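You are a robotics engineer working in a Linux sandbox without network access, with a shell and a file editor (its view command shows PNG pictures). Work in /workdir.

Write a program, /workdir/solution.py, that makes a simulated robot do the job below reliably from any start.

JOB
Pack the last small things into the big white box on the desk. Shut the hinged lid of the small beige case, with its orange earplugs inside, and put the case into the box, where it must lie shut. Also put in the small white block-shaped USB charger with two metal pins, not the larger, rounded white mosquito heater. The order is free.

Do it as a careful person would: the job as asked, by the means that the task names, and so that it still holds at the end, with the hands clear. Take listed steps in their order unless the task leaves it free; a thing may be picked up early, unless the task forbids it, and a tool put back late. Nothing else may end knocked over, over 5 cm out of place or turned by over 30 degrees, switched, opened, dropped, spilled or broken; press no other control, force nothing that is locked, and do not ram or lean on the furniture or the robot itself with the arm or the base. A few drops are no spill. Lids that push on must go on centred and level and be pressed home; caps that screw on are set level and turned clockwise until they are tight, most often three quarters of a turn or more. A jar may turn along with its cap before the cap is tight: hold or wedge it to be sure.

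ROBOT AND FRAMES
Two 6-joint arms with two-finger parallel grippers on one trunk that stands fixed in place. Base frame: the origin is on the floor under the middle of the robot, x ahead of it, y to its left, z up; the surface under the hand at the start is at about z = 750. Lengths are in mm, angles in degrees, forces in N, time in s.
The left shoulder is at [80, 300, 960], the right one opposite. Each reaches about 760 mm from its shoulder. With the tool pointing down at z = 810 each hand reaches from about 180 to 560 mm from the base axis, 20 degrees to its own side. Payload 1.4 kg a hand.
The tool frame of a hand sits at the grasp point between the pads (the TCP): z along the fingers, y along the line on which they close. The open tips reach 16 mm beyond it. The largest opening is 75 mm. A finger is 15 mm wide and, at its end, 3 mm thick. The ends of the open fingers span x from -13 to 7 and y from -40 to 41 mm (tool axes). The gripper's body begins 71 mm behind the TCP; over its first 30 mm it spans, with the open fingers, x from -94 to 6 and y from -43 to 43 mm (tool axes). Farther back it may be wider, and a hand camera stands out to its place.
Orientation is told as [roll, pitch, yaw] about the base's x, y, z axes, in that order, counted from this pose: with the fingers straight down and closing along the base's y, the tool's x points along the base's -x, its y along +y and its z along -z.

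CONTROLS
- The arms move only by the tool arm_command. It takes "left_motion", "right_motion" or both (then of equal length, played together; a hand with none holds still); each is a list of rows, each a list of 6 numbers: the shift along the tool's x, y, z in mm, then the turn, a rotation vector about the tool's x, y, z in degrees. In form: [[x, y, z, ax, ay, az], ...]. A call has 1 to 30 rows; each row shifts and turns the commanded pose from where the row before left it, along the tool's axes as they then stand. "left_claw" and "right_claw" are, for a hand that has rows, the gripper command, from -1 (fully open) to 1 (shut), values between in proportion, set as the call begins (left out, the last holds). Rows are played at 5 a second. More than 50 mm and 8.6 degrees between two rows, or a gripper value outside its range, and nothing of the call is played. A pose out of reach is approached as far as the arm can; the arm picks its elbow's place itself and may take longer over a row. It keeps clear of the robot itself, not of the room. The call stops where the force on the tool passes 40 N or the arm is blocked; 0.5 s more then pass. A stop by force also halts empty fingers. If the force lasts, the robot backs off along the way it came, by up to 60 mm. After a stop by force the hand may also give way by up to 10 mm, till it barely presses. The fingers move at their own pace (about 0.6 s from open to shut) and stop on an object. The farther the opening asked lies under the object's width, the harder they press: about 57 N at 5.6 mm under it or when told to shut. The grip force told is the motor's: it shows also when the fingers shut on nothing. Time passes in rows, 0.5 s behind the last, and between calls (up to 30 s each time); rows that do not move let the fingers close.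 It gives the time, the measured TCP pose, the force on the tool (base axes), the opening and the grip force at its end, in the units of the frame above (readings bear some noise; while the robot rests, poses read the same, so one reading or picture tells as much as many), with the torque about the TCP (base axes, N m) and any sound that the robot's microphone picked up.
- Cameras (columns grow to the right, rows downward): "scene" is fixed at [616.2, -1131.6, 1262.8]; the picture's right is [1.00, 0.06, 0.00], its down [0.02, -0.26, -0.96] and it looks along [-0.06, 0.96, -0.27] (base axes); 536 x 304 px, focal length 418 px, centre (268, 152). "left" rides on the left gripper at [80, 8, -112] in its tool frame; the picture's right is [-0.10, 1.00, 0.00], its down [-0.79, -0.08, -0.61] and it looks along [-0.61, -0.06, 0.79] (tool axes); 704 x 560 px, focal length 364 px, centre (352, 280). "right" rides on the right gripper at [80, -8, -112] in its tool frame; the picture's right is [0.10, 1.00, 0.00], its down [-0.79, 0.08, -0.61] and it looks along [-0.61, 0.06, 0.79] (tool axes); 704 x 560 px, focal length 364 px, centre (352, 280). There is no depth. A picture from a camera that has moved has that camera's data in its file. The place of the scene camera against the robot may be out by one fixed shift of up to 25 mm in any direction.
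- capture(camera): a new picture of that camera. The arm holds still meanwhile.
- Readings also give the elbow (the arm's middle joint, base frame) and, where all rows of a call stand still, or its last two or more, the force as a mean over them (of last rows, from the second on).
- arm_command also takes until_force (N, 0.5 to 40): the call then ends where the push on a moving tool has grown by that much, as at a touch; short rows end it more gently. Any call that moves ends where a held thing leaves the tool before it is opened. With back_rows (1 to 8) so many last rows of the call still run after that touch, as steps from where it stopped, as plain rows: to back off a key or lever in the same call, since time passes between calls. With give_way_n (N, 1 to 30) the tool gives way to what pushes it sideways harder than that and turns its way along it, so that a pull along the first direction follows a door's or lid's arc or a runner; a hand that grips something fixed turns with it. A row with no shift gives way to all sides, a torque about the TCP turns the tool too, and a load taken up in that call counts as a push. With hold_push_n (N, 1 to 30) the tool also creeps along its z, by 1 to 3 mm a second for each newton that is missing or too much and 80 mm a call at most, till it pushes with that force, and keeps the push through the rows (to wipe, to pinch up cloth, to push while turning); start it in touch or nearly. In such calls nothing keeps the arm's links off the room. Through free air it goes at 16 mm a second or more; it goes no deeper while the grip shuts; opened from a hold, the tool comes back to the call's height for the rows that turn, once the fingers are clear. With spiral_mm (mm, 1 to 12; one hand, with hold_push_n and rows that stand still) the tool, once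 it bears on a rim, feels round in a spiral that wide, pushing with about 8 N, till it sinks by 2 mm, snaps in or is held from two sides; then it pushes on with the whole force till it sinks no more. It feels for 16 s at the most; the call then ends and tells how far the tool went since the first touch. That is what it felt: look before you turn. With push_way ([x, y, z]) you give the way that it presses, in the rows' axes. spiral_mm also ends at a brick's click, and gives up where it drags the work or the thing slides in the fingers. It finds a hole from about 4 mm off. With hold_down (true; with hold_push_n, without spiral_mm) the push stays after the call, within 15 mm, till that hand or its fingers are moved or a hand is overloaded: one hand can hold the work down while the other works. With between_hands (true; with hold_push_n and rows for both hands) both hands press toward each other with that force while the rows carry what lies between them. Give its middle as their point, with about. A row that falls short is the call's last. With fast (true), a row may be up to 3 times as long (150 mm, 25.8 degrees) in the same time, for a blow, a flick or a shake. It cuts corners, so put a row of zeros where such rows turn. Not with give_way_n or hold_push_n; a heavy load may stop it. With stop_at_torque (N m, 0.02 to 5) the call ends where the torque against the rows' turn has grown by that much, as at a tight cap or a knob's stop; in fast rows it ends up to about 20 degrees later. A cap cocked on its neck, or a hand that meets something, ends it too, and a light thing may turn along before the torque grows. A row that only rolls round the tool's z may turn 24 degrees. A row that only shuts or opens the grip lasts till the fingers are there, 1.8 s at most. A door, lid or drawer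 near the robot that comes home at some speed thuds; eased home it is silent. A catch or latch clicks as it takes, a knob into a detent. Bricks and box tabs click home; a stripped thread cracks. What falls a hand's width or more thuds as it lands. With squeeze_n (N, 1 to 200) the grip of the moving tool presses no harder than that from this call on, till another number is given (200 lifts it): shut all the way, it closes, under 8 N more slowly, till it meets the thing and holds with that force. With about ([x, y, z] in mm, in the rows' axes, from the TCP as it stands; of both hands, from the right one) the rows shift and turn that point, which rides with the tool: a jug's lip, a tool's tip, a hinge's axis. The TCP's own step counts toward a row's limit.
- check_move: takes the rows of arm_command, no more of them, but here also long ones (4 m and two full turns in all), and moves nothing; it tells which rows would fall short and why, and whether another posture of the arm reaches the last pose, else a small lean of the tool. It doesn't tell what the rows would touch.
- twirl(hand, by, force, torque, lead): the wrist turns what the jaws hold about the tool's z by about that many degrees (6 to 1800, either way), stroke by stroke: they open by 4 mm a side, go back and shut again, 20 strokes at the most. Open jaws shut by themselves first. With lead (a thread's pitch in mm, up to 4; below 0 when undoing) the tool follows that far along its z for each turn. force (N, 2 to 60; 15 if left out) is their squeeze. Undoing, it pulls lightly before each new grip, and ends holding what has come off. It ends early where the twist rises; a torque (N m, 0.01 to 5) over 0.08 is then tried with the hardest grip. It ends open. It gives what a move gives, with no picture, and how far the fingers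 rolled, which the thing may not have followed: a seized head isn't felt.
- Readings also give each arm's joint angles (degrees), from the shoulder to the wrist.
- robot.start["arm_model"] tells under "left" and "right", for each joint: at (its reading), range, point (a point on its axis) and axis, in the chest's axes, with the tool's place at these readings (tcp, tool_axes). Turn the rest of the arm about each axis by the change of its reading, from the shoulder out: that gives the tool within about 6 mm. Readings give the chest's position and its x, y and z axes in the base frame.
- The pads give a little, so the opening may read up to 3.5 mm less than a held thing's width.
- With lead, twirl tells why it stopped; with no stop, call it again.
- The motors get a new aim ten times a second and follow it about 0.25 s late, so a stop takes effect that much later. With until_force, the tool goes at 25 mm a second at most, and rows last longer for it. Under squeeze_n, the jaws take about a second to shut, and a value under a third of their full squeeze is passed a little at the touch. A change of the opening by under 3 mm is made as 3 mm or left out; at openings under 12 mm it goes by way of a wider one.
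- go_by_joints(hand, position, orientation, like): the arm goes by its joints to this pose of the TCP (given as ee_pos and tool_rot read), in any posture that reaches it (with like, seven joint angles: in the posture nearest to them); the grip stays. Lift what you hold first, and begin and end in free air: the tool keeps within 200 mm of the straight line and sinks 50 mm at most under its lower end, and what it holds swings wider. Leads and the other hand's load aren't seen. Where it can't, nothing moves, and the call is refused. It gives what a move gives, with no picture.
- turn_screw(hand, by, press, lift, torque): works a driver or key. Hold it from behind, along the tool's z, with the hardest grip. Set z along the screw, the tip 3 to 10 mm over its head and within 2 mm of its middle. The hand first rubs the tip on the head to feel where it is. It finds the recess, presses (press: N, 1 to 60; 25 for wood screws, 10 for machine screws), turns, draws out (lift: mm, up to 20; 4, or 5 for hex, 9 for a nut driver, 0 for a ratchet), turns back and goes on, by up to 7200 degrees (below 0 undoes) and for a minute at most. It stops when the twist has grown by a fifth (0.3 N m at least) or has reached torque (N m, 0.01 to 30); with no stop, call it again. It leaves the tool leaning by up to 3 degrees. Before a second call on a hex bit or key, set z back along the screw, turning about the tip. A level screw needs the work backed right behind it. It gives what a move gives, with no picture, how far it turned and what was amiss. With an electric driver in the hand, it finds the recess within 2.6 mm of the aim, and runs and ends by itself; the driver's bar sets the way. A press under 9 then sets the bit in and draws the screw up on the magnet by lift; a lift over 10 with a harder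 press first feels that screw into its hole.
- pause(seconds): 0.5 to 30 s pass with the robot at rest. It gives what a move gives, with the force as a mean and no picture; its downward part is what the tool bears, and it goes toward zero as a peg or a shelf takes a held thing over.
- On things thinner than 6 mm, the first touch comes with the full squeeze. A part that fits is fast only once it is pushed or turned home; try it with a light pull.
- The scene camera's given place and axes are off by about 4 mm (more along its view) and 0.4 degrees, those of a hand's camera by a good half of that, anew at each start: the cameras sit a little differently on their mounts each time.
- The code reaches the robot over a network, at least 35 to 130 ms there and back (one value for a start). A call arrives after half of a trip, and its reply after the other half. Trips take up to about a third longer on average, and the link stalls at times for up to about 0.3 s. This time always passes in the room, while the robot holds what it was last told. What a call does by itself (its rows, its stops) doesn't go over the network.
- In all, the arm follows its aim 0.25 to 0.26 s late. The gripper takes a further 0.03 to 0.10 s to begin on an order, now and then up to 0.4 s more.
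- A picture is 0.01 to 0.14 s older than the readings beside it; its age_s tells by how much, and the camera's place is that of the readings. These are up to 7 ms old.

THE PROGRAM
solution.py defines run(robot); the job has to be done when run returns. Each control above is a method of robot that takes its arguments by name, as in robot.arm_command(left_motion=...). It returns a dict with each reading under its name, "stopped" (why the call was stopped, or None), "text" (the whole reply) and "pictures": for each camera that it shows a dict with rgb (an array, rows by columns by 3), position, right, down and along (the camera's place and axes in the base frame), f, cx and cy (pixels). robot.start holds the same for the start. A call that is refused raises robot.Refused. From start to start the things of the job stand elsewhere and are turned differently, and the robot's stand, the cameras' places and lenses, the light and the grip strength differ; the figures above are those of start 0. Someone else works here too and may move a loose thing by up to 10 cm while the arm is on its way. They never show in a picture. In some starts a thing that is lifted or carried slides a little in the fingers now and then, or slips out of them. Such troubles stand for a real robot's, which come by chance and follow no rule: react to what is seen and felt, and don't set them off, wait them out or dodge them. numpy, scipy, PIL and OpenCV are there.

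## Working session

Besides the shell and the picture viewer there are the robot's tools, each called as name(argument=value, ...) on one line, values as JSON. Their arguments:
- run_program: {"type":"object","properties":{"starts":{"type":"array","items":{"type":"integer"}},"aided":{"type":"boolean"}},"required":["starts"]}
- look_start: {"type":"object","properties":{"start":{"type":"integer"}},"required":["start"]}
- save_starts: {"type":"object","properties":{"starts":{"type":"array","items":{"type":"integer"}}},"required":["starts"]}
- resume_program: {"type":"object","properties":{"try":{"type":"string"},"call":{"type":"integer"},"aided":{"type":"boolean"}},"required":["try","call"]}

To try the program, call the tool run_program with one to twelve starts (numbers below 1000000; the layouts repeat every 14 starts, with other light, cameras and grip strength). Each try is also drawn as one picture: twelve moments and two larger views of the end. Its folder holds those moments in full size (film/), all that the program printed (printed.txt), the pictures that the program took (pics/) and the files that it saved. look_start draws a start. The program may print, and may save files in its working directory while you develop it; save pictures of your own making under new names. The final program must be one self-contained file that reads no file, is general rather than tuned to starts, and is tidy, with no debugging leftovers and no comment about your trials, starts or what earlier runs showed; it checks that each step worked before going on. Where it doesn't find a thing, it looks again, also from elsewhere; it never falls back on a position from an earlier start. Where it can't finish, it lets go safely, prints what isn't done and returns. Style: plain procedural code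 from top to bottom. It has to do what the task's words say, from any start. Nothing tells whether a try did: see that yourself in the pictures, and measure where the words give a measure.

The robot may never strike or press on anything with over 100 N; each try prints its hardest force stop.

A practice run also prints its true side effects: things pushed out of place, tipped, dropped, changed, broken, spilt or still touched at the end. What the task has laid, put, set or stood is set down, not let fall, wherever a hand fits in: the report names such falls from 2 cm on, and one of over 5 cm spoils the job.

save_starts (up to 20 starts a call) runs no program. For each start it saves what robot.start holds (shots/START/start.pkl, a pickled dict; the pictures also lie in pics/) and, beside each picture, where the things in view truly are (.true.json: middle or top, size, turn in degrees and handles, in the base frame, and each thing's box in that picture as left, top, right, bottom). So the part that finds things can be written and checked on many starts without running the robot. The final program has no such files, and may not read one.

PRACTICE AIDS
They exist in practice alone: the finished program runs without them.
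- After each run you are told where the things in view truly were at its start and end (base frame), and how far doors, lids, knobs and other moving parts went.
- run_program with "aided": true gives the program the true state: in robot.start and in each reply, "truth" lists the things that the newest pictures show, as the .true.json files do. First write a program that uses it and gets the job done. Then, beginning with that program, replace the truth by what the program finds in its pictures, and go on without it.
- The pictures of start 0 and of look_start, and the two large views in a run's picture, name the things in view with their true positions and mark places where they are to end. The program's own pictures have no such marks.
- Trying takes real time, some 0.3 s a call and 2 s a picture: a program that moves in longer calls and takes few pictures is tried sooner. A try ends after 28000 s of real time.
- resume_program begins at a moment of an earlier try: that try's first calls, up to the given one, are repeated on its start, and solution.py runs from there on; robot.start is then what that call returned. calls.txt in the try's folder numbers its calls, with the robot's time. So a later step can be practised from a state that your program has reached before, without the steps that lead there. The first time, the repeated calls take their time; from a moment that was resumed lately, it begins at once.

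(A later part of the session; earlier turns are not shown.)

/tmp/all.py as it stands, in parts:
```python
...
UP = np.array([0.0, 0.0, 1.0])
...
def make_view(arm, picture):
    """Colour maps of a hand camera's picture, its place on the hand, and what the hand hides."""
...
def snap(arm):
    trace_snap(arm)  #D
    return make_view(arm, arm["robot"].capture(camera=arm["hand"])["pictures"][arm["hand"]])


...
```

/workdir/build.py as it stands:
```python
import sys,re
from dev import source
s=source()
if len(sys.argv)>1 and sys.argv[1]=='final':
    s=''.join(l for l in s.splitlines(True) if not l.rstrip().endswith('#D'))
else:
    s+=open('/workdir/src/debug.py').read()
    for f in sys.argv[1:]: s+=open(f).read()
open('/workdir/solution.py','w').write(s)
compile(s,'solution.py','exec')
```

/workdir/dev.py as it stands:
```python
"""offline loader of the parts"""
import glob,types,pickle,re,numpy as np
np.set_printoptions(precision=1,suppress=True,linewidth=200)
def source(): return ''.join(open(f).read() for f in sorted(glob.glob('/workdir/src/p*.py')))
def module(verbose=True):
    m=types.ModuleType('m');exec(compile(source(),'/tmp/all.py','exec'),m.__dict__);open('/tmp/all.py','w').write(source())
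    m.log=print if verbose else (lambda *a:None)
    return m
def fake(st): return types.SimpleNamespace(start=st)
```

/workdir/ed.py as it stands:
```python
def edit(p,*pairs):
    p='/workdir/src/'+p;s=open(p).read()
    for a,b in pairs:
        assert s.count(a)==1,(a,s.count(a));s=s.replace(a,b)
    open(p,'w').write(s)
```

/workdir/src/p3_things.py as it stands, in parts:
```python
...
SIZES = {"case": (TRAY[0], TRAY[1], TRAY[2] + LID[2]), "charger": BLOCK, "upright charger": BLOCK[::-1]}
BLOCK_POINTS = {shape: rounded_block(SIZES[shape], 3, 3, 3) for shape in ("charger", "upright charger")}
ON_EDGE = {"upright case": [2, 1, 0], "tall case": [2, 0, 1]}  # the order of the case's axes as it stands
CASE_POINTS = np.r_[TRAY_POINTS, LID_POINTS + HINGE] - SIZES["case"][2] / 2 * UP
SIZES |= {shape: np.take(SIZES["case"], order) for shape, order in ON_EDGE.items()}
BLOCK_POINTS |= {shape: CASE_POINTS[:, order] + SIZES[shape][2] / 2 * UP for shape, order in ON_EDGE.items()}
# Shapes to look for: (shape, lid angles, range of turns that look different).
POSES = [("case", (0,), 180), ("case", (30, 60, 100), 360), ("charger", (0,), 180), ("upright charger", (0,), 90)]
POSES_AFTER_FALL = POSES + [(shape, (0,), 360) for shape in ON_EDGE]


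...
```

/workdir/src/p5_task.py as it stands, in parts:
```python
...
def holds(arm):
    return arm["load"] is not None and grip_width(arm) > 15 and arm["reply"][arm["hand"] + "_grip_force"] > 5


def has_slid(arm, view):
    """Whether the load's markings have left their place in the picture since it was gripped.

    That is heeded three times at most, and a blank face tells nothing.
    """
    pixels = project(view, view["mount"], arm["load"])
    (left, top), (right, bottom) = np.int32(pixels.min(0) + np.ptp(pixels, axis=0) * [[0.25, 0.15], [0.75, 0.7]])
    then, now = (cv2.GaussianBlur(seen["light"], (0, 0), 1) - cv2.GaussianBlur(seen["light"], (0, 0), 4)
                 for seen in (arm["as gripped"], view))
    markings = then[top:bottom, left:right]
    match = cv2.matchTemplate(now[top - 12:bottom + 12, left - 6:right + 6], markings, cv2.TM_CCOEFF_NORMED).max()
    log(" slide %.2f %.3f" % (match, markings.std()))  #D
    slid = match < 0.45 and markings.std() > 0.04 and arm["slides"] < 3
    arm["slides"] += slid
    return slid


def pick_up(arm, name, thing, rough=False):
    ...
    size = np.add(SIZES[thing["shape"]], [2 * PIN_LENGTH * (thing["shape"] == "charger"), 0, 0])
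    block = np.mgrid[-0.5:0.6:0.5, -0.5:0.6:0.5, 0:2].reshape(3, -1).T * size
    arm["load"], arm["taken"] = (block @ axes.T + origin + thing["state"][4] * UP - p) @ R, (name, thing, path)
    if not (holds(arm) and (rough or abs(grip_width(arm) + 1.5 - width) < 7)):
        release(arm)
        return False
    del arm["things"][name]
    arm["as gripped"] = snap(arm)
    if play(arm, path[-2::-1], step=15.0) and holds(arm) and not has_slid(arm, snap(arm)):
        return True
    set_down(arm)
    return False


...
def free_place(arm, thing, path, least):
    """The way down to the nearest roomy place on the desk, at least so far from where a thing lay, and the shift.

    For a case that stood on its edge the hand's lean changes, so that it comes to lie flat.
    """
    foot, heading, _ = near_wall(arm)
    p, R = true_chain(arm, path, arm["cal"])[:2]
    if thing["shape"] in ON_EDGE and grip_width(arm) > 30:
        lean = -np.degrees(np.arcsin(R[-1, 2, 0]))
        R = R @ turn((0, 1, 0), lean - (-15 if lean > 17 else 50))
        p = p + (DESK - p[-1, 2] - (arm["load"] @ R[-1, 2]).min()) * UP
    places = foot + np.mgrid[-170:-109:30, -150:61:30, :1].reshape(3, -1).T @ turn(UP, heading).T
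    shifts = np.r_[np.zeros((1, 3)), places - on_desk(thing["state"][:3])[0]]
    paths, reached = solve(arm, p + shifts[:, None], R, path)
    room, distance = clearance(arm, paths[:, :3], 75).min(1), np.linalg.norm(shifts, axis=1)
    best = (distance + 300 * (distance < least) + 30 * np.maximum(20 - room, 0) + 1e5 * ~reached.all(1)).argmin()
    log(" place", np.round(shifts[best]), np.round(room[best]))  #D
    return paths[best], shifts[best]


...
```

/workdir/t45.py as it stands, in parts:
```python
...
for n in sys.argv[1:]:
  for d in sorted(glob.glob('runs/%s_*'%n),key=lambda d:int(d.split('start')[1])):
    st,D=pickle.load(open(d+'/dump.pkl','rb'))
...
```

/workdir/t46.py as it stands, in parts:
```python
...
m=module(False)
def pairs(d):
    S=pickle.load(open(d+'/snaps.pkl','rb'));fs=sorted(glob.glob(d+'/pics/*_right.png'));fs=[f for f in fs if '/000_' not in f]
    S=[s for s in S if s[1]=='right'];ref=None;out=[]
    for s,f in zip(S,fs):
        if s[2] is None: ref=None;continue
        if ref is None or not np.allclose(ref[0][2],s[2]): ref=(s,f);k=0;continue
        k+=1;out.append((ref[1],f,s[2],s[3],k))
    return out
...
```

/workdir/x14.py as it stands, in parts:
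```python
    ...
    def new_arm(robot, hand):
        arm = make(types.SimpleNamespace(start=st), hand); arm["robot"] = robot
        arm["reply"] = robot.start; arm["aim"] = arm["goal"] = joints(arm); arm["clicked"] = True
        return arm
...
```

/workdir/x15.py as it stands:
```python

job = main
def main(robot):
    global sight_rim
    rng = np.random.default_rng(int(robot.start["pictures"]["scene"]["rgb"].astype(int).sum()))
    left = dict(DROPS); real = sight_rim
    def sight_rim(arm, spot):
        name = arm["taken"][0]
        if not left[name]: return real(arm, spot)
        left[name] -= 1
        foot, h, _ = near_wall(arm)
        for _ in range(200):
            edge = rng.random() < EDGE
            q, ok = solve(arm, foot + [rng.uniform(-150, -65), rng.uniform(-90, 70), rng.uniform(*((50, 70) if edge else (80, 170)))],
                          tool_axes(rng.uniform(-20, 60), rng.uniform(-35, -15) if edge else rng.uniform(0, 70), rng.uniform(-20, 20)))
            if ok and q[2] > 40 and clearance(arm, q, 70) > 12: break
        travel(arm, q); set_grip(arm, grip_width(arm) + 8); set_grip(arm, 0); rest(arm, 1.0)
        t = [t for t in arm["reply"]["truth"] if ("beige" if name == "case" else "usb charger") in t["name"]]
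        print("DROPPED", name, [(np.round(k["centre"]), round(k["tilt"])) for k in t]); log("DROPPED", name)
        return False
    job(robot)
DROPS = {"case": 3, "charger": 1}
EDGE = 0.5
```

```bash
cd /workdir && cp -r src old/src_v7 && cat t44.py t46.py t47.py; grep -n "slide" runs/048_*/log.txt | awk '{print $1,$3,$4}' | tr '\n' ';'
```

```text
"""the held thing in the tool frame, call by call (aided runs)"""
from dev import *
import sys
m=module(False)
for d in sys.argv[1:]:
    st,D=pickle.load(open(d+'/dump.pkl','rb'));arm=m.new_arm(fake(st),'right');print(d)
    n=0
    for i,x in enumerate(D):
        if x[0]=='look':
            if x[1]=='right': arm['cal'],arm['boxes']=x[2],x[3]
            continue
        if x[1]!='right': continue
        r=x[3];arm['reply']=r
        if r['right_grip_force']>20 and r['right_grip_width']>40 or (r['stopped'] and 'left the' in r['stopped']):
            t=[t for t in r.get('truth',[]) if 'beige' in t['name']]
            p,R=m.hand_pose(arm)
            if t and (n<8 or n%4==0): print(i+1,'t%.0f'%r['time_s'],p.round(),'in tool',((np.array(t[0]['centre'])-p)@R).round(1),'yaw %.0f tilt %.0f'%(t[0]['yaw'],t[0]['tilt']),'w',r['right_grip_width'],(r['stopped'] or '')[:40])
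            n+=1
"""pairs (as gripped, later) of load pictures"""
from dev import *
import cv2,json
m=module(False)
def pairs(d):
    S=pickle.load(open(d+'/snaps.pkl','rb'));fs=sorted(glob.glob(d+'/pics/*_right.png'));fs=[f for f in fs if '/000_' not in f]
    S=[s for s in S if s[1]=='right'];ref=None;out=[]
    for s,f in zip(S,fs):
        if s[2] is None: ref=None;continue
        if ref is None or not np.allclose(ref[0][2],s[2]): ref=(s,f);k=0;continue
        k+=1;out.append((ref[1],f,s[2],s[3],k))
    return out
def view(f,load,w,st):
    j=json.load(open(f[:-4]+'.json'));rgb=cv2.imread(f)[...,::-1]
    return {'light':np.log(cv2.GaussianBlur(rgb.mean(2,np.float32),(0,0),0.6)+8),'rgb':cv2.GaussianBlur(rgb.astype(np.float32),(0,0),0.8)+3,'raw':rgb,'j':j}
ST=pickle.load(open('runs/046_start143/dump.pkl','rb'))[0]
def mount(d):
    st=pickle.load(open(d+'/dump.pkl','rb'))[0]
    j=json.load(open(d+'/pics/000_right.json'));return j
if __name__=='__main__':
    P=[p for d in sorted(glob.glob('runs/046_*'))[1:6:2] for p in pairs(d) if p[4]<3]+pairs('runs/045_start132')
    ims=[]
    for a,b,load,w,k in P:
        for f in ([a,b] if k==1 else [b]):
            im=cv2.imread(f)[110:320,265:445];ims.append(np.uint8(np.clip(im*(220/np.percentile(im,97)),0,255)))
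    ims+=[cv2.imread(f)[110:320,265:445] for f in ('runs/042_start132/pics/071_right.png','runs/041_start132/pics/065_right.png')]
    while len(ims)%6: ims.append(ims[0]*0)
    cv2.imwrite('m.png',np.concatenate([np.concatenate(ims[i:i+6],1) for i in range(0,len(ims),6)],0))
    print(json.load(open(P[0][0][:-4]+'.json')))
from t46 import *
def mk(d,f,load,w):
    st=pickle.load(open(d+'/dump.pkl','rb'))[0]
    j=json.load(open(f[:-4]+'.json'));rgb=cv2.imread(f)[...,::-1]
    j0=json.load(open(d+'/pics/000_right.json')) if glob.glob(d+'/pics/000_right.json') else None
    if j0 is None:
        d0='runs/038_start132';j0=json.load(open(d0+'/pics/000_right.json'));st=pickle.load(open(d0+'/dump.pkl','rb'))[0]
    arm=m.new_arm(fake(st),'right')
    v=m.make_view(arm,dict({k:np.array(x) for k,x in j0.items()},rgb=rgb.copy()))
    return v
P=[(d,)+p for d in sorted(glob.glob('runs/046_*')) for p in pairs(d) if p[4]<3]
s=('runs/045_start132',)+pairs('runs/045_start132')[0]
P+=[s]+[s[:2]+(f,)+s[3:] for f in ('runs/042_start132/pics/071_right.png','runs/041_start132/pics/065_right.png')]
for d,a,b,load,w,k in P:
    A,B=mk(d,a,load,w),mk(d,b,load,w)
    px=m.project(A,A['mount'],load);lo,hi=px.min(0),px.max(0)
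    o='%s w%.0f k%d'%(d[-3:],w,k)
    for (x0,y0),(x1,y1),s1,s2,r in (((.25,.15),(.75,.7),1,4,12),((.25,.2),(.75,.7),1.2,3,12),((.25,.15),(.75,.7),1,0,12)):
        (l,t),(rr,bb)=np.int32(lo+(hi-lo)*[[x0,y0],[x1,y1]])
        if s2: a_,b_=[cv2.GaussianBlur(v['light'],(0,0),s1)-cv2.GaussianBlur(v['light'],(0,0),s2) for v in (A,B)]
        else: a_,b_=[np.hypot(*np.gradient(cv2.GaussianBlur(v['light'],(0,0),s1))) for v in (A,B)]
        T=a_[t:bb,l:rr];f=cv2.matchTemplate(b_[t-r:bb+r,l-6:rr+6],T,cv2.TM_CCOEFF_NORMED)
        o+=' | %.2f at %3d sd %.3f'%(f.max(),r-f.max(1).argmax(),T.std())
    print(o)
runs/048_start0/log.txt:149: 0.73 0.086;runs/048_start0/log.txt:192: 0.88 0.077;runs/048_start0/log.txt:224: 0.70 0.096;runs/048_start0/log.txt:265: 0.64 0.091;runs/048_start0/log.txt:273: 0.64 0.095;runs/048_start0/log.txt:364: 0.96 0.174;runs/048_start0/log.txt:403: 0.54 0.130;runs/048_start0/log.txt:443: 0.87 0.116;runs/048_start0/log.txt:451: 0.46 0.112;runs/048_start1/log.txt:144: 0.72 0.076;runs/048_start1/log.txt:176: 0.77 0.075;runs/048_start1/log.txt:209: 0.88 0.031;runs/048_start1/log.txt:245: 0.68 0.085;runs/048_start1/log.txt:279: 0.83 0.096;runs/048_start1/log.txt:311: 0.49 0.101;runs/048_start1/log.txt:319: 0.69 0.100;runs/048_start1/log.txt:404: 0.97 0.172;runs/048_start1/log.txt:451: 0.78 0.119;runs/048_start1/log.txt:459: 0.58 0.120;runs/048_start2/log.txt:148: 0.64 0.076;runs/048_start2/log.txt:183: 0.53 0.046;runs/048_start2/log.txt:221: 0.83 0.064;runs/048_start2/log.txt:254: 0.14 0.092;runs/048_start2/log.txt:610: 0.97 0.196;runs/048_start2/log.txt:650: 0.58 0.140;runs/048_start2/log.txt:684: 0.15 0.099;runs/048_start2/log.txt:720: 0.27 0.100;runs/048_start2/log.txt:754: 0.17 0.101;runs/048_start2/log.txt:762: 0.42 0.095;runs/048_start4/log.txt:142: 0.71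 0.075;runs/048_start4/log.txt:180: 0.82 0.071;runs/048_start4/log.txt:218: 0.91 0.067;runs/048_start4/log.txt:256: 0.81 0.072;runs/048_start4/log.txt:264: 0.76 0.075;runs/048_start4/log.txt:353: 0.96 0.157;runs/048_start4/log.txt:392: 0.95 0.194;runs/048_start4/log.txt:400: 0.93 0.192;runs/048_start5/log.txt:139: 0.66 0.089;runs/048_start5/log.txt:177: 0.66 0.055;runs/048_start5/log.txt:210: 0.46 0.064;runs/048_start5/log.txt:249: 0.83 0.053;runs/048_start5/log.txt:257: 0.58 0.053;runs/048_start5/log.txt:338: 0.95 0.152;runs/048_start5/log.txt:370: 0.78 0.144;runs/048_start5/log.txt:378: 0.82 0.140;runs/048_start7/log.txt:146: 0.77 0.084;runs/048_start7/log.txt:187: 0.26 0.072;runs/048_start7/log.txt:227: 0.65 0.067;runs/048_start7/log.txt:263: 0.67 0.062;runs/048_start7/log.txt:302: 0.66 0.055;runs/048_start7/log.txt:310: 0.67 0.053;runs/048_start7/log.txt:394: 0.97 0.166;runs/048_start7/log.txt:441: 0.94 0.155;runs/048_start7/log.txt:449: 0.85 0.154;
```

```bash
cd /workdir && cat > t48.py <<'E'
from t46 import *
import sys
def mk(d,f):
    st=pickle.load(open(d+'/dump.pkl','rb'))[0]
    j0=json.load(open(d+'/pics/000_right.json'));rgb=cv2.imread(f)[...,::-1]
    arm=m.new_arm(fake(st),'right')
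    return arm,m.make_view(arm,dict({k:np.array(x) for k,x in j0.items()},rgb=rgb.copy()))
if __name__=='__main__':
  ims=[]
  for d in sorted(glob.glob('runs/%s_*'%sys.argv[1])):
    for a,b,load,w,k in pairs(d):
        if k>2: continue
        arm,A=mk(d,a);B=mk(d,b)[1];arm['load']=load;arm['as gripped']=A
        out=[];m.log=lambda s:out.append(s);m.has_slid(arm,B);v=float(out[0].split()[1])
        if v<float(sys.argv[2]):
            row=[]
            for f in (a,b):
                im=cv2.imread(f)[110:320,265:445];row.append(np.uint8(np.clip(im*(220/np.percentile(im,97)),0,255)))
            ims.append(cv2.putText(np.concatenate(row,1),'%s k%d %s w%.0f'%(d.split('start')[1],k,out[0][6:],w),(3,14),0,.5,(0,255,255)))
  while len(ims)%4: ims.append(ims[0]*0)
  cv2.imwrite('m.png',np.concatenate([np.concatenate(ims[i:i+4],1) for i in range(0,len(ims),4)],0))
E
python3 t48.py 048 0.6
```

```text
(no output)
```

View /workdir/m.png

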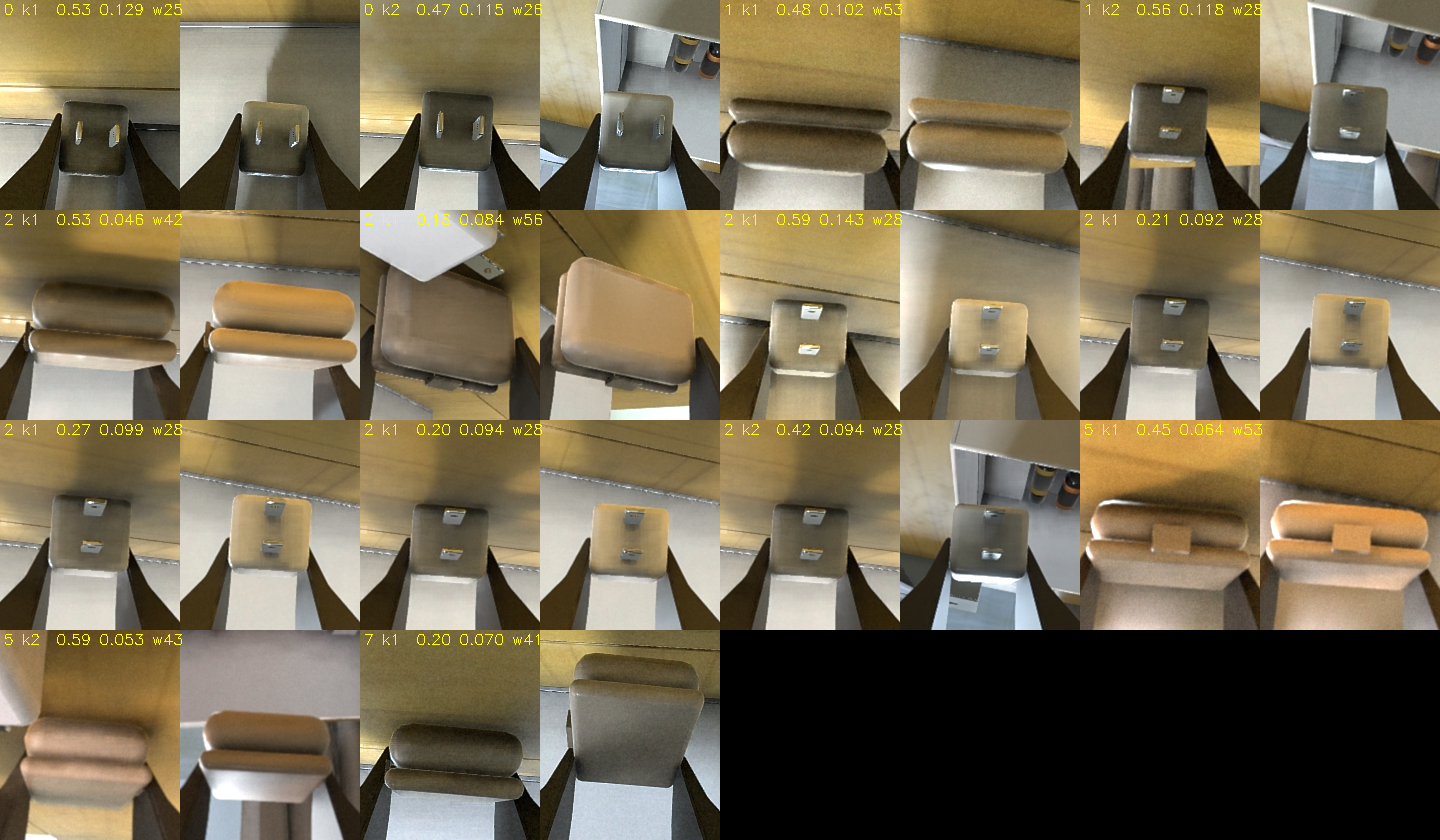

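```bash
cd /workdir && python3 - <<'E'
from ed import edit
edit('p5_task.py',
('''    """Whether the load's markings have left their place in the picture since it was gripped.

    That is heeded three times at most, and a blank face tells nothing.
    """''','''    """Whether the seam of the case has left its place in the picture since it was gripped.

    That is heeded three times at most. A blank face tells nothing, nor do the charger's glinting pins.
    """'''),
('''    slid = match < 0.45 and markings.std() > 0.04 and arm["slides"] < 3''',
 '''    slid = arm["taken"][0] == "case" and match < 0.38 and markings.std() > 0.04 and arm["slides"] < 3'''),
('''and holds(arm) and not has_slid(arm, snap(arm)):''','''and holds(arm) and (rough or not has_slid(arm, snap(arm))):'''),
('''np.mgrid[-170:-109:30, -150:61:30, :1]''','''np.mgrid[-200:-109:30, -180:91:30, :1]'''),
)
edit('p3_things.py',
('''SIZES |= {shape: np.take(SIZES["case"], order) for shape, order in ON_EDGE.items()}
BLOCK_POINTS |= {shape: CASE_POINTS[:, order] + SIZES[shape][2] / 2 * UP for shape, order in ON_EDGE.items()}
''','''FALLEN = {shape: CASE_POINTS[:, order] for shape, order in ON_EDGE.items()} | {"upturned case": CASE_POINTS * [1, 1, -1]}
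SIZES |= {shape: np.take(SIZES["case"], ON_EDGE.get(shape, [0, 1, 2])) for shape in FALLEN}
BLOCK_POINTS |= {shape: points + SIZES[shape][2] / 2 * UP for shape, points in FALLEN.items()}
'''),
('''for shape in ON_EDGE]
''','''for shape in FALLEN]
'''))
E
awk 'length>120 && !/#D$/ {print FILENAME": "FNR": "length}' src/p*.py; python3 -c "import sys;print(sys.version)"; grep -n "blob" runs/048_start2/log.txt | sed -n 1,60p | cut -c1-200 | tail -32
```

```text
src/p3_things.py: 23: 121
3.13.15 (main, Aug  5 2026, 12:25:43) [GCC 15.3.0]
168:  blob [489.  20.] [('caase', 0.67, 0.56), ('caase', 0.67, 0.56), ('caase', 0.68, 0.54), ('chger', 0.62, 0.46)]
169:  blob [499.  22.] [('caase', 0.73, 0.65), ('caase', 0.71, 0.45), ('caase', 0.75, 0.45), ('caase', 0.72, 0.45)]
195:  blob [462. -60.] [('caase', 0.9, 0.95), ('caase', 0.98, 0.93), ('caase', 0.88, 0.93), ('caase', 0.84, 0.93)]
203:  blob [457. -61.] [('caase', 0.96, 0.98), ('caase', 0.86, 0.98), ('caase', 0.86, 0.98), ('caase', 0.8, 0.98)]
233:  blob [490. -79.] [('upase', 0.88, 0.66), ('upase', 0.88, 0.64), ('upase', 0.84, 0.64), ('caase', 0.67, 0.33)]
234:  blob [ 470. -132.] [('upger', 0.81, 0.66), ('upger', 0.79, 0.66), ('chger', 0.81, 0.62), ('chger', 0.79, 0.62)]
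242:  blob [493. -75.] [('upase', 0.93, 0.64), ('caase', 0.82, 0.61), ('caase', 0.83, 0.55), ('caase', 0.78, 0.53)]
266:  blob [ 448. -153.] [('caase', 0.73, 0.26), ('caase', 0.55, 0.19), ('caase', 0.57, 0.17), ('caase', 0.58, 0.16)]
267:  blob [ 475. -139.] [('chger', 0.78, 0.79), ('chger', 0.78, 0.79), ('chger', 0.75, 0.79), ('upger', 0.76, 0.6)]
273:  blob [ 448. -154.] [('caase', 0.58, 0.39), ('caase', 0.55, 0.38), ('caase', 0.71, 0.23), ('caase', 0.57, 0.23)]
274:  blob [ 473. -140.] [('chger', 0.88, 0.78), ('chger', 0.85, 0.78), ('chger', 0.82, 0.78), ('upger', 0.84, 0.61)]
279:  blob [ 449. -151.] [('caase', 0.56, 0.46), ('caase', 0.63, 0.21), ('caase', 0.63, 0.21), ('caase', 0.57, 0.2)]
280:  blob [ 470. -139.] [('chger', 0.87, 0.93), ('chger', 0.78, 0.93), ('chger', 0.88, 0.91), ('taase', 0.66, 0.34)]
286:  blob [ 444. -152.] [('caase', 0.73, 0.38), ('caase', 0.79, 0.33), ('caase', 0.79, 0.32), ('caase', 0.56, 0.23)]
287:  blob [ 473. -138.] [('chger', 0.8, 0.65), ('upase', 0.55, 0.35), ('chger', 0.78, 0.31), ('chger', 0.79, 0.3)]
293:  blob [ 445. -151.] [('caase', 0.56, 0.46), ('caase', 0.7, 0.29), ('caase', 0.55, 0.28), ('caase', 0.77, 0.25)]
294:  blob [ 451. -151.] [('caase', 0.72, 0.39), ('caase', 0.79, 0.37), ('taase', 0.6, 0.3), ('caase', 0.66, 0.28)]
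295:  blob [ 473. -140.] [('chger', 0.79, 0.69), ('chger', 0.78, 0.69), ('chger', 0.76, 0.68), ('upger', 0.73, 0.47)]
311:  blob [ 444. -152.] [('caase', 0.72, 0.29), ('caase', 0.56, 0.25), ('caase', 0.56, 0.2), ('caase', 0.58, 0.2)]
312:  blob [ 541. -497.] [('chger', 0.88, 0.65), ('chger', 0.86, 0.64), ('chger', 0.84, 0.61), ('upger', 0.81, 0.53)]
313:  blob [ 470. -142.] [('chger', 0.76, 0.64), ('chger', 0.72, 0.64), ('chger', 0.77, 0.62), ('upger', 0.71, 0.39)]
319:  blob [ 529. -418.] []
325:  blob [ 522. -210.] []
326:  blob [ 559. -405.] []
337:  blob [ 442. -151.] [('caase', 0.61, 0.22), ('caase', 0.57, 0.2), ('caase', 0.56, 0.18), ('caase', 0.6, 0.16)]
338:  blob [ 569. -413.] [('caase', 0.62, 0.46), ('caase', 0.55, 0.4), ('caase', 0.58, 0.33), ('caase', 0.59, 0.0)]
339:  blob [ 561. -412.] [('caase', 0.58, 0.45), ('caase', 0.57, 0.45), ('caase', 0.6, 0.37), ('chger', 0.63, 0.35)]
340:  blob [ 447. -154.] [('caase', 0.66, 0.49), ('caase', 0.63, 0.43), ('caase', 0.69, 0.35), ('upase', 0.63, 0.34)]
341:  blob [ 561. -412.] [('chger', 0.57, 0.33), ('chger', 0.57, 0.33), ('chger', 0.58, 0.3)]
342:  blob [ 470. -146.] [('chger', 0.65, 0.93), ('upger', 0.64, 0.53), ('taase', 0.57, 0.29), ('chger', 0.68, 0.26)]
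353:  blob [ 446. -153.] [('caase', 0.57, 0.38), ('caase', 0.67, 0.28), ('caase', 0.73, 0.26), ('caase', 0.55, 0.25)]
354:  blob [ 472. -140.] [('chger', 0.83, 0.81), ('chger', 0.81, 0.81), ('chger', 0.77, 0.81), ('taase', 0.66, 0.44)]
```

```bash
cd /workdir && python3 - <<'E'
from ed import edit
edit('p3_things.py',
('''FALLEN = {shape: CASE_POINTS[:, order] for shape, order in ON_EDGE.items()} | {"upturned case": CASE_POINTS * [1, 1, -1]}
''','''FALLEN = {shape: CASE_POINTS[:, order] for shape, order in ON_EDGE.items()}
FALLEN["upturned case"] = CASE_POINTS * [1, 1, -1]
'''))
E
python3 build.py x15.py && echo ok
```

```text
ok
```

run_program(starts=[2,3,6,8,9,11], aided=true)

```text
start 2: the program ran to its end; ended at 422 s after 237 calls; force stops 0; side effects: none; picture: runs/049_start2/film.png
truly, at the start (base frame, mm): earplug case lid middle [508.0, 50.0, 785.0], turned to 100.0 degrees (shut 0.0, open 115.0); beige earplug case middle [480.0, 50.0, 757.0], turned -90.0 degrees; big white box middle [736.0, -13.0, 812.0], turned -91.0 degrees; white usb charger middle [500.0, -130.0, 763.0], turned -89.0 degrees; orange earplug middle [474.0, 50.0, 759.0], turned 0.0 degrees; orange earplug middle [486.0, 50.0, 759.0], turned -179.0 degrees; white carton of cotton pads middle [668.0, 122.0, 762.0], turned -91.0 degrees; flat white carton of floss middle [733.0, 121.0, 758.0], turned -91.0 degrees; thick white supply flex middle [614.0, 612.0, 738.0]
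truly, at the end (base frame, mm): earplug case lid middle [689.0, -56.0, 766.0], turned to -0.0 degrees (shut 0.0, open 115.0); beige earplug case middle [688.0, -58.0, 776.0], turned -89.0 degrees; big white box middle [736.0, -13.0, 812.0], turned -91.0 degrees; white carton of cotton pads middle [668.0, 122.0, 762.0], turned -91.0 degrees; orange earplug middle [689.0, -74.0, 770.0], turned -95.0 degrees; orange earplug middle [679.0, -58.0, 773.0], turned -28.0 degrees; flat white carton of floss middle [733.0, 121.0, 758.0], turned -91.0 degrees; thick white supply flex middle [614.0, 612.0, 738.0]
truly, parts that move: earplug case lid turns from 0 (shut) to 115 (open) degrees: 100 at the start, -0 to 100 on the way, -0 at the end; red switch of the socket block turns from -12 (shut) to 12 (open) degrees: -12 at the start, -12 to -12 on the way, -12 at the end
DROPPED case [(array([499.,   6., 757.]), 0)]
DROPPED case [(array([539.,  41., 757.]), 0)]
DROPPED case [(array([420.,  25., 770.]), 86)]
DROPPED charger [(array([597., -75., 764.]), 90)]
The charger and the shut case are in the box.

start 3: the program ran to its end; ended at 404 s after 219 calls; force stops 0; side effects: beige earplug case was let fall 3 cm into its place; picture: runs/049_start3/film.png
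truly, at the start (base frame, mm): earplug case lid middle [508.0, 50.0, 785.0], turned to 100.0 degrees (shut 0.0, open 115.0); beige earplug case middle [480.0, 50.0, 757.0], turned -90.0 degrees; big white box middle [736.0, -13.0, 812.0], turned -91.0 degrees; white usb charger middle [500.0, -130.0, 763.0], turned -89.0 degrees; orange earplug middle [474.0, 50.0, 759.0], turned 0.0 degrees; orange earplug middle [486.0, 50.0, 759.0], turned -179.0 degrees; white carton of cotton pads middle [668.0, 122.0, 762.0], turned -91.0 degrees; flat white carton of floss middle [733.0, 121.0, 758.0], turned -91.0 degrees; thick white supply flex middle [614.0, 612.0, 738.0]; slim white toothbrush carton middle [739.0, 53.0, 762.0], turned -91.0 degrees; cap of the shampoo tube middle [722.0, 21.0, 767.0], turned -92.0 degrees
truly, at the end (base frame, mm): earplug case lid middle [709.0, -67.0, 779.0], turned to -0.0 degrees (shut 0.0, open 115.0); beige earplug case middle [709.0, -64.0, 769.0], turned 178.0 degrees; big white box middle [736.0, -13.0, 812.0], turned -91.0 degrees; white carton of cotton pads middle [668.0, 122.0, 762.0], turned -91.0 degrees; orange earplug middle [700.0, -74.0, 766.0], turned 79.0 degrees; orange earplug middle [701.0, -67.0, 769.0], turned 80.0 degrees; flat white carton of floss middle [733.0, 121.0, 758.0], turned -91.0 degrees; thick white supply flex middle [614.0, 612.0, 738.0]; slim white toothbrush carton middle [739.0, 53.0, 762.0], turned -91.0 degrees; cap of the shampoo tube middle [722.0, 21.0, 767.0], turned -92.0 degrees
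truly, parts that move: earplug case lid turns from 0 (shut) to 115 (open) degrees: 100 at the start, -0 to 100 on the way, -0 at the end; red switch of the socket block turns from -12 (shut) to 12 (open) degrees: -12 at the start, -12 to -12 on the way, -12 at the end
DROPPED case [(array([496., -62., 757.]), 0)]
DROPPED case [(array([598., -19., 757.]), 0)]
DROPPED case [(array([559., -52., 757.]), 0)]
DROPPED charger [(array([540., -16., 763.]), 90)]
The charger and the shut case are in the box.

start 6: the program ran to its end; ended at 437 s after 242 calls; force stops 0; side effects: usb charger was dropped, not set down; white usb charger was let fall 11 cm into its place; picture: runs/049_start6/film.png
truly, at the start (base frame, mm): earplug case lid middle [508.0, 50.0, 785.0], turned to 100.0 degrees (shut 0.0, open 115.0); beige earplug case middle [480.0, 50.0, 757.0], turned -90.0 degrees; big white box middle [736.0, -13.0, 812.0], turned -91.0 degrees; white usb charger middle [500.0, -130.0, 763.0], turned -89.0 degrees; orange earplug middle [474.0, 50.0, 759.0], turned 0.0 degrees; orange earplug middle [486.0, 50.0, 759.0], turned -179.0 degrees; white carton of cotton pads middle [668.0, 122.0, 762.0], turned -91.0 degrees; flat white carton of floss middle [733.0, 121.0, 758.0], turned -91.0 degrees; thick white supply flex middle [614.0, 612.0, 738.0]; slim white toothbrush carton middle [739.0, 53.0, 762.0], turned -91.0 degrees; cap of the shampoo tube middle [722.0, 21.0, 767.0], turned -92.0 degrees
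truly, at the end (base frame, mm): big white box middle [736.0, -13.0, 812.0], turned -91.0 degrees; white usb charger middle [601.0, -79.0, 763.0], turned 78.0 degrees; white carton of cotton pads middle [668.0, 122.0, 762.0], turned -91.0 degrees; broad white shoe cloth carton middle [735.0, -136.0, 762.0], turned -91.0 degrees; flat white carton of floss middle [733.0, 121.0, 758.0], turned -91.0 degrees; thick white supply flex middle [614.0, 612.0, 738.0]; slim white toothbrush carton middle [739.0, 53.0, 762.0], turned -91.0 degrees; cap of the shampoo tube middle [722.0, 21.0, 767.0], turned -92.0 degrees
truly, parts that move: earplug case lid turns from 0 (shut) to 115 (open) degrees: 100 at the start, -0 to 100 on the way, -0 at the end; red switch of the socket block turns from -12 (shut) to 12 (open) degrees: -12 at the start, -12 to -12 on the way, -12 at the end
DROPPED case [(array([496., -35., 757.]), 0)]
DROPPED case [(array([506.,  -4., 757.]), 0)]
DROPPED case [(array([444., -19., 757.]), 0)]
DROPPED charger [(array([601., -79., 763.]), 90)]
Not done: the charger was not found

start 8: the program ran to its end; ended at 406 s after 218 calls; force stops 0; side effects: none; picture: runs/049_start8/film.png
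truly, at the start (base frame, mm): earplug case lid middle [508.0, 50.0, 785.0], turned to 100.0 degrees (shut 0.0, open 115.0); beige earplug case middle [480.0, 50.0, 757.0], turned -90.0 degrees; big white box middle [736.0, -13.0, 812.0], turned -91.0 degrees; white usb charger middle [500.0, -130.0, 763.0], turned -89.0 degrees; orange earplug middle [474.0, 50.0, 759.0], turned 0.0 degrees; orange earplug middle [486.0, 50.0, 759.0], turned -179.0 degrees; white carton of cotton pads middle [668.0, 122.0, 762.0], turned -91.0 degrees; flat white carton of floss middle [733.0, 121.0, 758.0], turned -91.0 degrees; thick white supply flex middle [614.0, 612.0, 738.0]; slim white toothbrush carton middle [739.0, 53.0, 762.0], turned -91.0 degrees; cap of the shampoo tube middle [722.0, 21.0, 767.0], turned -92.0 degrees
truly, at the end (base frame, mm): earplug case lid middle [693.0, -51.0, 782.0], turned to -0.0 degrees (shut 0.0, open 115.0); beige earplug case middle [695.0, -51.0, 771.0], turned -90.0 degrees; big white box middle [736.0, -13.0, 812.0], turned -91.0 degrees; white carton of cotton pads middle [668.0, 122.0, 762.0], turned -91.0 degrees; orange earplug middle [684.0, -60.0, 771.0], turned 4.0 degrees; flat white carton of floss middle [733.0, 121.0, 758.0], turned -91.0 degrees; orange earplug middle [692.0, -44.0, 772.0], turned -99.0 degrees; thick white supply flex middle [614.0, 612.0, 738.0]; slim white toothbrush carton middle [739.0, 53.0, 762.0], turned -91.0 degrees; cap of the shampoo tube middle [722.0, 21.0, 767.0], turned -92.0 degrees
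truly, parts that move: earplug case lid turns from 0 (shut) to 115 (open) degrees: 100 at the start, -0 to 100 on the way, -0 at the end; red switch of the socket block turns from -12 (shut) to 12 (open) degrees: -12 at the start, -12 to -12 on the way, -12 at the end
t94 stopped in row 8 (right hand): the held thing left the tool; the commanded pose is now the measured one
DROPPED case [(array([494.,   4., 757.]), 0)]
DROPPED case [(array([524., -14., 757.]), 0)]
DROPPED case [(array([553.,   1., 757.]), 0)]
DROPPED charger [(array([545.,   3., 763.]), 90)]
The charger and the shut case are in the box.

start 9: the program ran to its end; ended at 449 s after 223 calls; force stops 0; side effects: none; picture: runs/049_start9/film.png
truly, at the start (base frame, mm): earplug case lid middle [508.0, 50.0, 785.0], turned to 100.0 degrees (shut 0.0, open 115.0); beige earplug case middle [480.0, 50.0, 757.0], turned -90.0 degrees; big white box middle [736.0, -13.0, 812.0], turned -91.0 degrees; white usb charger middle [500.0, -130.0, 763.0], turned -89.0 degrees; orange earplug middle [474.0, 50.0, 759.0], turned 0.0 degrees; orange earplug middle [486.0, 50.0, 759.0], turned -179.0 degrees; white carton of cotton pads middle [668.0, 122.0, 762.0], turned -91.0 degrees; flat white carton of floss middle [733.0, 121.0, 758.0], turned -91.0 degrees; thick white supply flex middle [614.0, 612.0, 738.0]; slim white toothbrush carton middle [739.0, 53.0, 762.0], turned -91.0 degrees
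truly, at the end (base frame, mm): earplug case lid middle [698.0, -57.0, 782.0], turned to -0.0 degrees (shut 0.0, open 115.0); beige earplug case middle [699.0, -55.0, 772.0], turned -85.0 degrees; big white box middle [736.0, -13.0, 812.0], turned -91.0 degrees; white carton of cotton pads middle [668.0, 122.0, 762.0], turned -91.0 degrees; orange earplug middle [697.0, -72.0, 770.0], turned -75.0 degrees; orange earplug middle [697.0, -64.0, 771.0], turned 95.0 degrees; flat white carton of floss middle [733.0, 121.0, 758.0], turned -91.0 degrees; thick white supply flex middle [614.0, 612.0, 738.0]; slim white toothbrush carton middle [739.0, 53.0, 762.0], turned -91.0 degrees
truly, parts that move: earplug case lid turns from 0 (shut) to 115 (open) degrees: 100 at the start, -0 to 100 on the way, -0 at the end; red switch of the socket block turns from -12 (shut) to 12 (open) degrees: -12 at the start, -12 to -12 on the way, -12 at the end
DROPPED case [(array([543.,   4., 757.]), 0)]
DROPPED case [(array([505.,  26., 776.]), 86)]
DROPPED case [(array([553., -44., 757.]), 0)]
DROPPED charger [(array([524., 118., 763.]), 90)]
The charger and the shut case are in the box.

start 11: the program ran to its end; ended at 361 s after 189 calls; force stops 0; side effects: beige earplug case was let fall 4 cm into its place; picture: runs/049_start11/film.png
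truly, at the start (base frame, mm): earplug case lid middle [508.0, 50.0, 785.0], turned to 100.0 degrees (shut 0.0, open 115.0); beige earplug case middle [480.0, 50.0, 757.0], turned -90.0 degrees; big white box middle [736.0, -13.0, 812.0], turned -91.0 degrees; white usb charger middle [500.0, -130.0, 763.0], turned -89.0 degrees; orange earplug middle [474.0, 50.0, 759.0], turned 0.0 degrees; orange earplug middle [486.0, 50.0, 759.0], turned -179.0 degrees; white carton of cotton pads middle [668.0, 122.0, 762.0], turned -91.0 degrees; flat white carton of floss middle [733.0, 121.0, 758.0], turned -91.0 degrees; thick white supply flex middle [614.0, 612.0, 738.0]; slim white toothbrush carton middle [739.0, 53.0, 762.0], turned -91.0 degrees; cap of the shampoo tube middle [722.0, 21.0, 767.0], turned -92.0 degrees
truly, at the end (base frame, mm): earplug case lid middle [734.0, -50.0, 778.0], turned to -0.0 degrees (shut 0.0, open 115.0); beige earplug case middle [731.0, -49.0, 768.0], turned 3.0 degrees; big white box middle [736.0, -13.0, 812.0], turned -91.0 degrees; white carton of cotton pads middle [668.0, 122.0, 762.0], turned -91.0 degrees; flat white carton of floss middle [733.0, 121.0, 758.0], turned -91.0 degrees; thick white supply flex middle [614.0, 612.0, 738.0]; orange earplug middle [740.0, -51.0, 767.0], turned -130.0 degrees; slim white toothbrush carton middle [739.0, 53.0, 762.0], turned -91.0 degrees; cap of the shampoo tube middle [722.0, 21.0, 767.0], turned -92.0 degrees; orange earplug middle [739.0, -40.0, 767.0], turned 98.0 degrees
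truly, parts that move: earplug case lid turns from 0 (shut) to 115 (open) degrees: 100 at the start, -0 to 100 on the way, -0 at the end; red switch of the socket block turns from -12 (shut) to 12 (open) degrees: -12 at the start, -12 to -12 on the way, -12 at the end
DROPPED case [(array([484.,  18., 764.]), 180)]
DROPPED case [(array([461., -31., 757.]), 0)]
DROPPED case [(array([513., -55., 757.]), 0)]
DROPPED charger [(array([477.,  79., 764.]), 90)]
The charger and the shut case are in the box.
```

```bash
cd /workdir && grep -n "DROPPED\|blob\|LOOK" runs/049_start6/log.txt | awk '/DROPPED charger/{f=1} f' | cut -c1-190 | head -70; ls runs/049_start6/pics | wc -l; ls runs/049_start6/pics | tail -45 | tr '\n' ' '
```

```text
373:DROPPED charger
378:  blob [581. -81.] [('chger', 0.67, 0.53), ('chger', 0.65, 0.53), ('upger', 0.63, 0.36), ('upger', 0.63, 0.36)]
379:  blob [581. -80.] [('chger', 0.58, 0.55), ('chger', 0.58, 0.53), ('upger', 0.61, 0.38), ('upger', 0.6, 0.36)]
380:   @150 LOOK True {}
385:   @152 LOOK True {}
390:   @154 LOOK True {}
395:   @156 LOOK True {}
400:   @158 LOOK True {}
405:   @160 LOOK True {}
410:   @162 LOOK True {}
415:  blob [ 558. -497.] [('chger', 0.75, 0.5), ('upger', 0.72, 0.49), ('upger', 0.72, 0.49), ('chger', 0.76, 0.45)]
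416:   @164 LOOK True {}
420:  blob [ 566. -436.] [('caase', 0.58, 0.53), ('caase', 0.62, 0.52), ('caase', 0.62, 0.51), ('caase', 0.58, 0.48)]
421:   @166 LOOK False {}
426:  blob [ 591. -414.] [('upase', 0.71, 0.5), ('upase', 0.7, 0.42), ('upase', 0.64, 0.42), ('caase', 0.65, 0.42)]
427:  blob [583. -79.] [('chger', 0.67, 0.58), ('chger', 0.66, 0.58), ('upase', 0.69, 0.42), ('upase', 0.67, 0.41)]
428:  blob [ 565. -404.] [('caase', 0.55, 0.3)]
429:   @168 LOOK True {}
434:  blob [581. -76.] [('chger', 0.59, 0.55), ('upger', 0.6, 0.36), ('upger', 0.62, 0.34), ('taase', 0.64, 0.34)]
435:   @170 LOOK True {}
440:  blob [ 585. -408.] [('caase', 0.56, 0.53), ('caase', 0.61, 0.47), ('caase', 0.6, 0.36)]
441:  blob [ 573. -408.] [('caase', 0.58, 0.62), ('caase', 0.59, 0.51), ('caase', 0.6, 0.45), ('chger', 0.66, 0.4)]
442:  blob [ 573. -408.] []
443:   @172 LOOK True {}
448:   @174 LOOK True {}
453:   @176 LOOK True {}
458:   @178 LOOK True {}
463:  blob [ 560. -469.] [('caase', 0.68, 0.51), ('chger', 0.76, 0.45), ('chger', 0.77, 0.45), ('chger', 0.76, 0.44)]
464:   @180 LOOK True {}
469:   @182 LOOK True {}
477:   @185 LOOK True {}
482:  blob [588. -74.] [('chger', 0.6, 0.55), ('upger', 0.6, 0.36), ('taase', 0.66, 0.34), ('taase', 0.66, 0.34)]
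483:   @187 LOOK True {}
488:   @189 LOOK True {}
493:  blob [592. -71.] [('chger', 0.77, 0.56), ('chger', 0.76, 0.56), ('chger', 0.76, 0.56), ('upase', 0.57, 0.44)]
494:  blob [592. -73.] [('chger', 0.63, 0.42), ('chger', 0.62, 0.42), ('upger', 0.7, 0.36), ('upger', 0.72, 0.33)]
495:   @191 LOOK True {}
500:   @193 LOOK True {}
505:   @195 LOOK True {}
510:  blob [577. 375.] [('chger', 0.76, 0.64), ('chger', 0.76, 0.61), ('caase', 0.65, 0.54), ('caase', 0.6, 0.48)]
511:   @197 LOOK True {'charger': ('char', array([574.9, 366.6,  91. ,   0. ,   0. ]), 0.64)}
516:   @199 LOOK True {}
521:   @201 LOOK True {}
525:   @203 LOOK False {}
530:   @205 LOOK True {}
535:   @207 LOOK True {}
540:   @209 LOOK True {}
545:   @211 LOOK True {}
550:   @213 LOOK True {}
554:  blob [558. 375.] []
555:   @215 LOOK False {}
560:   @217 LOOK True {}
565:  blob [587. -76.] [('chger', 0.62, 0.56), ('chger', 0.61, 0.38), ('upger', 0.61, 0.38), ('taase', 0.67, 0.34)]
566:   @219 LOOK True {}
571:   @221 LOOK True {}
576:  blob [589. -74.] [('chger', 0.75, 0.58), ('chger', 0.75, 0.58), ('chger', 0.76, 0.56), ('caase', 0.6, 0.45)]
577:   @223 LOOK True {}
582:   @225 LOOK True {}
587:  blob [775. 375.] []
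588:   @227 LOOK True {}
593:  blob [576. 375.] [('chger', 0.77, 0.6), ('chger', 0.78, 0.57), ('caase', 0.61, 0.53), ('caase', 0.62, 0.5)]
594:   @229 LOOK True {}
162
230_left.png 232_left.json 232_left.png 234_left.json 234_left.png 236_left.json 236_left.png 239_left.json 239_left.png 241_left.json 241_left.png 243_left.json 243_left.png 245_left.json 245_left.png 247_left.json 247_left.png 249_left.json 249_left.png 252_left.json 252_left.png 254_left.json 254_left.png 256_left.json 256_left.png 258_left.json 258_left.png 260_left.json 260_left.png 262_left.json 262_left.png 264_left.json 264_left.png 266_left.json 266_left.png 269_left.json 269_left.png 271_left.json 271_left.png 273_left.json 273_left.png 275_left.json 275_left.png 277_left.json 277_left.png 
```

```bash
cd /workdir && cat > t49.py <<'E'
"""montage of the pictures that belong to given LOOK numbers"""
import sys,glob,pickle,cv2,numpy as np
d=sys.argv[1];want=[int(a) for a in sys.argv[2:]]
S=pickle.load(open(d+'/snaps.pkl','rb'));fs=[f for f in sorted(glob.glob(d+'/pics/*.png')) if '/000_' not in f]
ims=[]
for s,f in zip(S,fs):
    if s[0]+1 in want:
        im=cv2.imread(f);im=np.uint8(np.clip(im*(210/np.percentile(im,97)),0,255))
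        ims.append(cv2.putText(cv2.resize(im[:440],None,fx=.7,fy=.7,interpolation=cv2.INTER_AREA),'%d %s'%(s[0]+1,f[-13:]),(3,16),0,.5,(0,255,255)))
while len(ims)%3: ims.append(ims[0]*0)
cv2.imwrite('m.png',np.concatenate([np.concatenate(ims[i:i+3],1) for i in range(0,len(ims),3)],0))
E
python3 t49.py runs/049_start6 150 152 154 168 170 191
```

```text
(no output)
```

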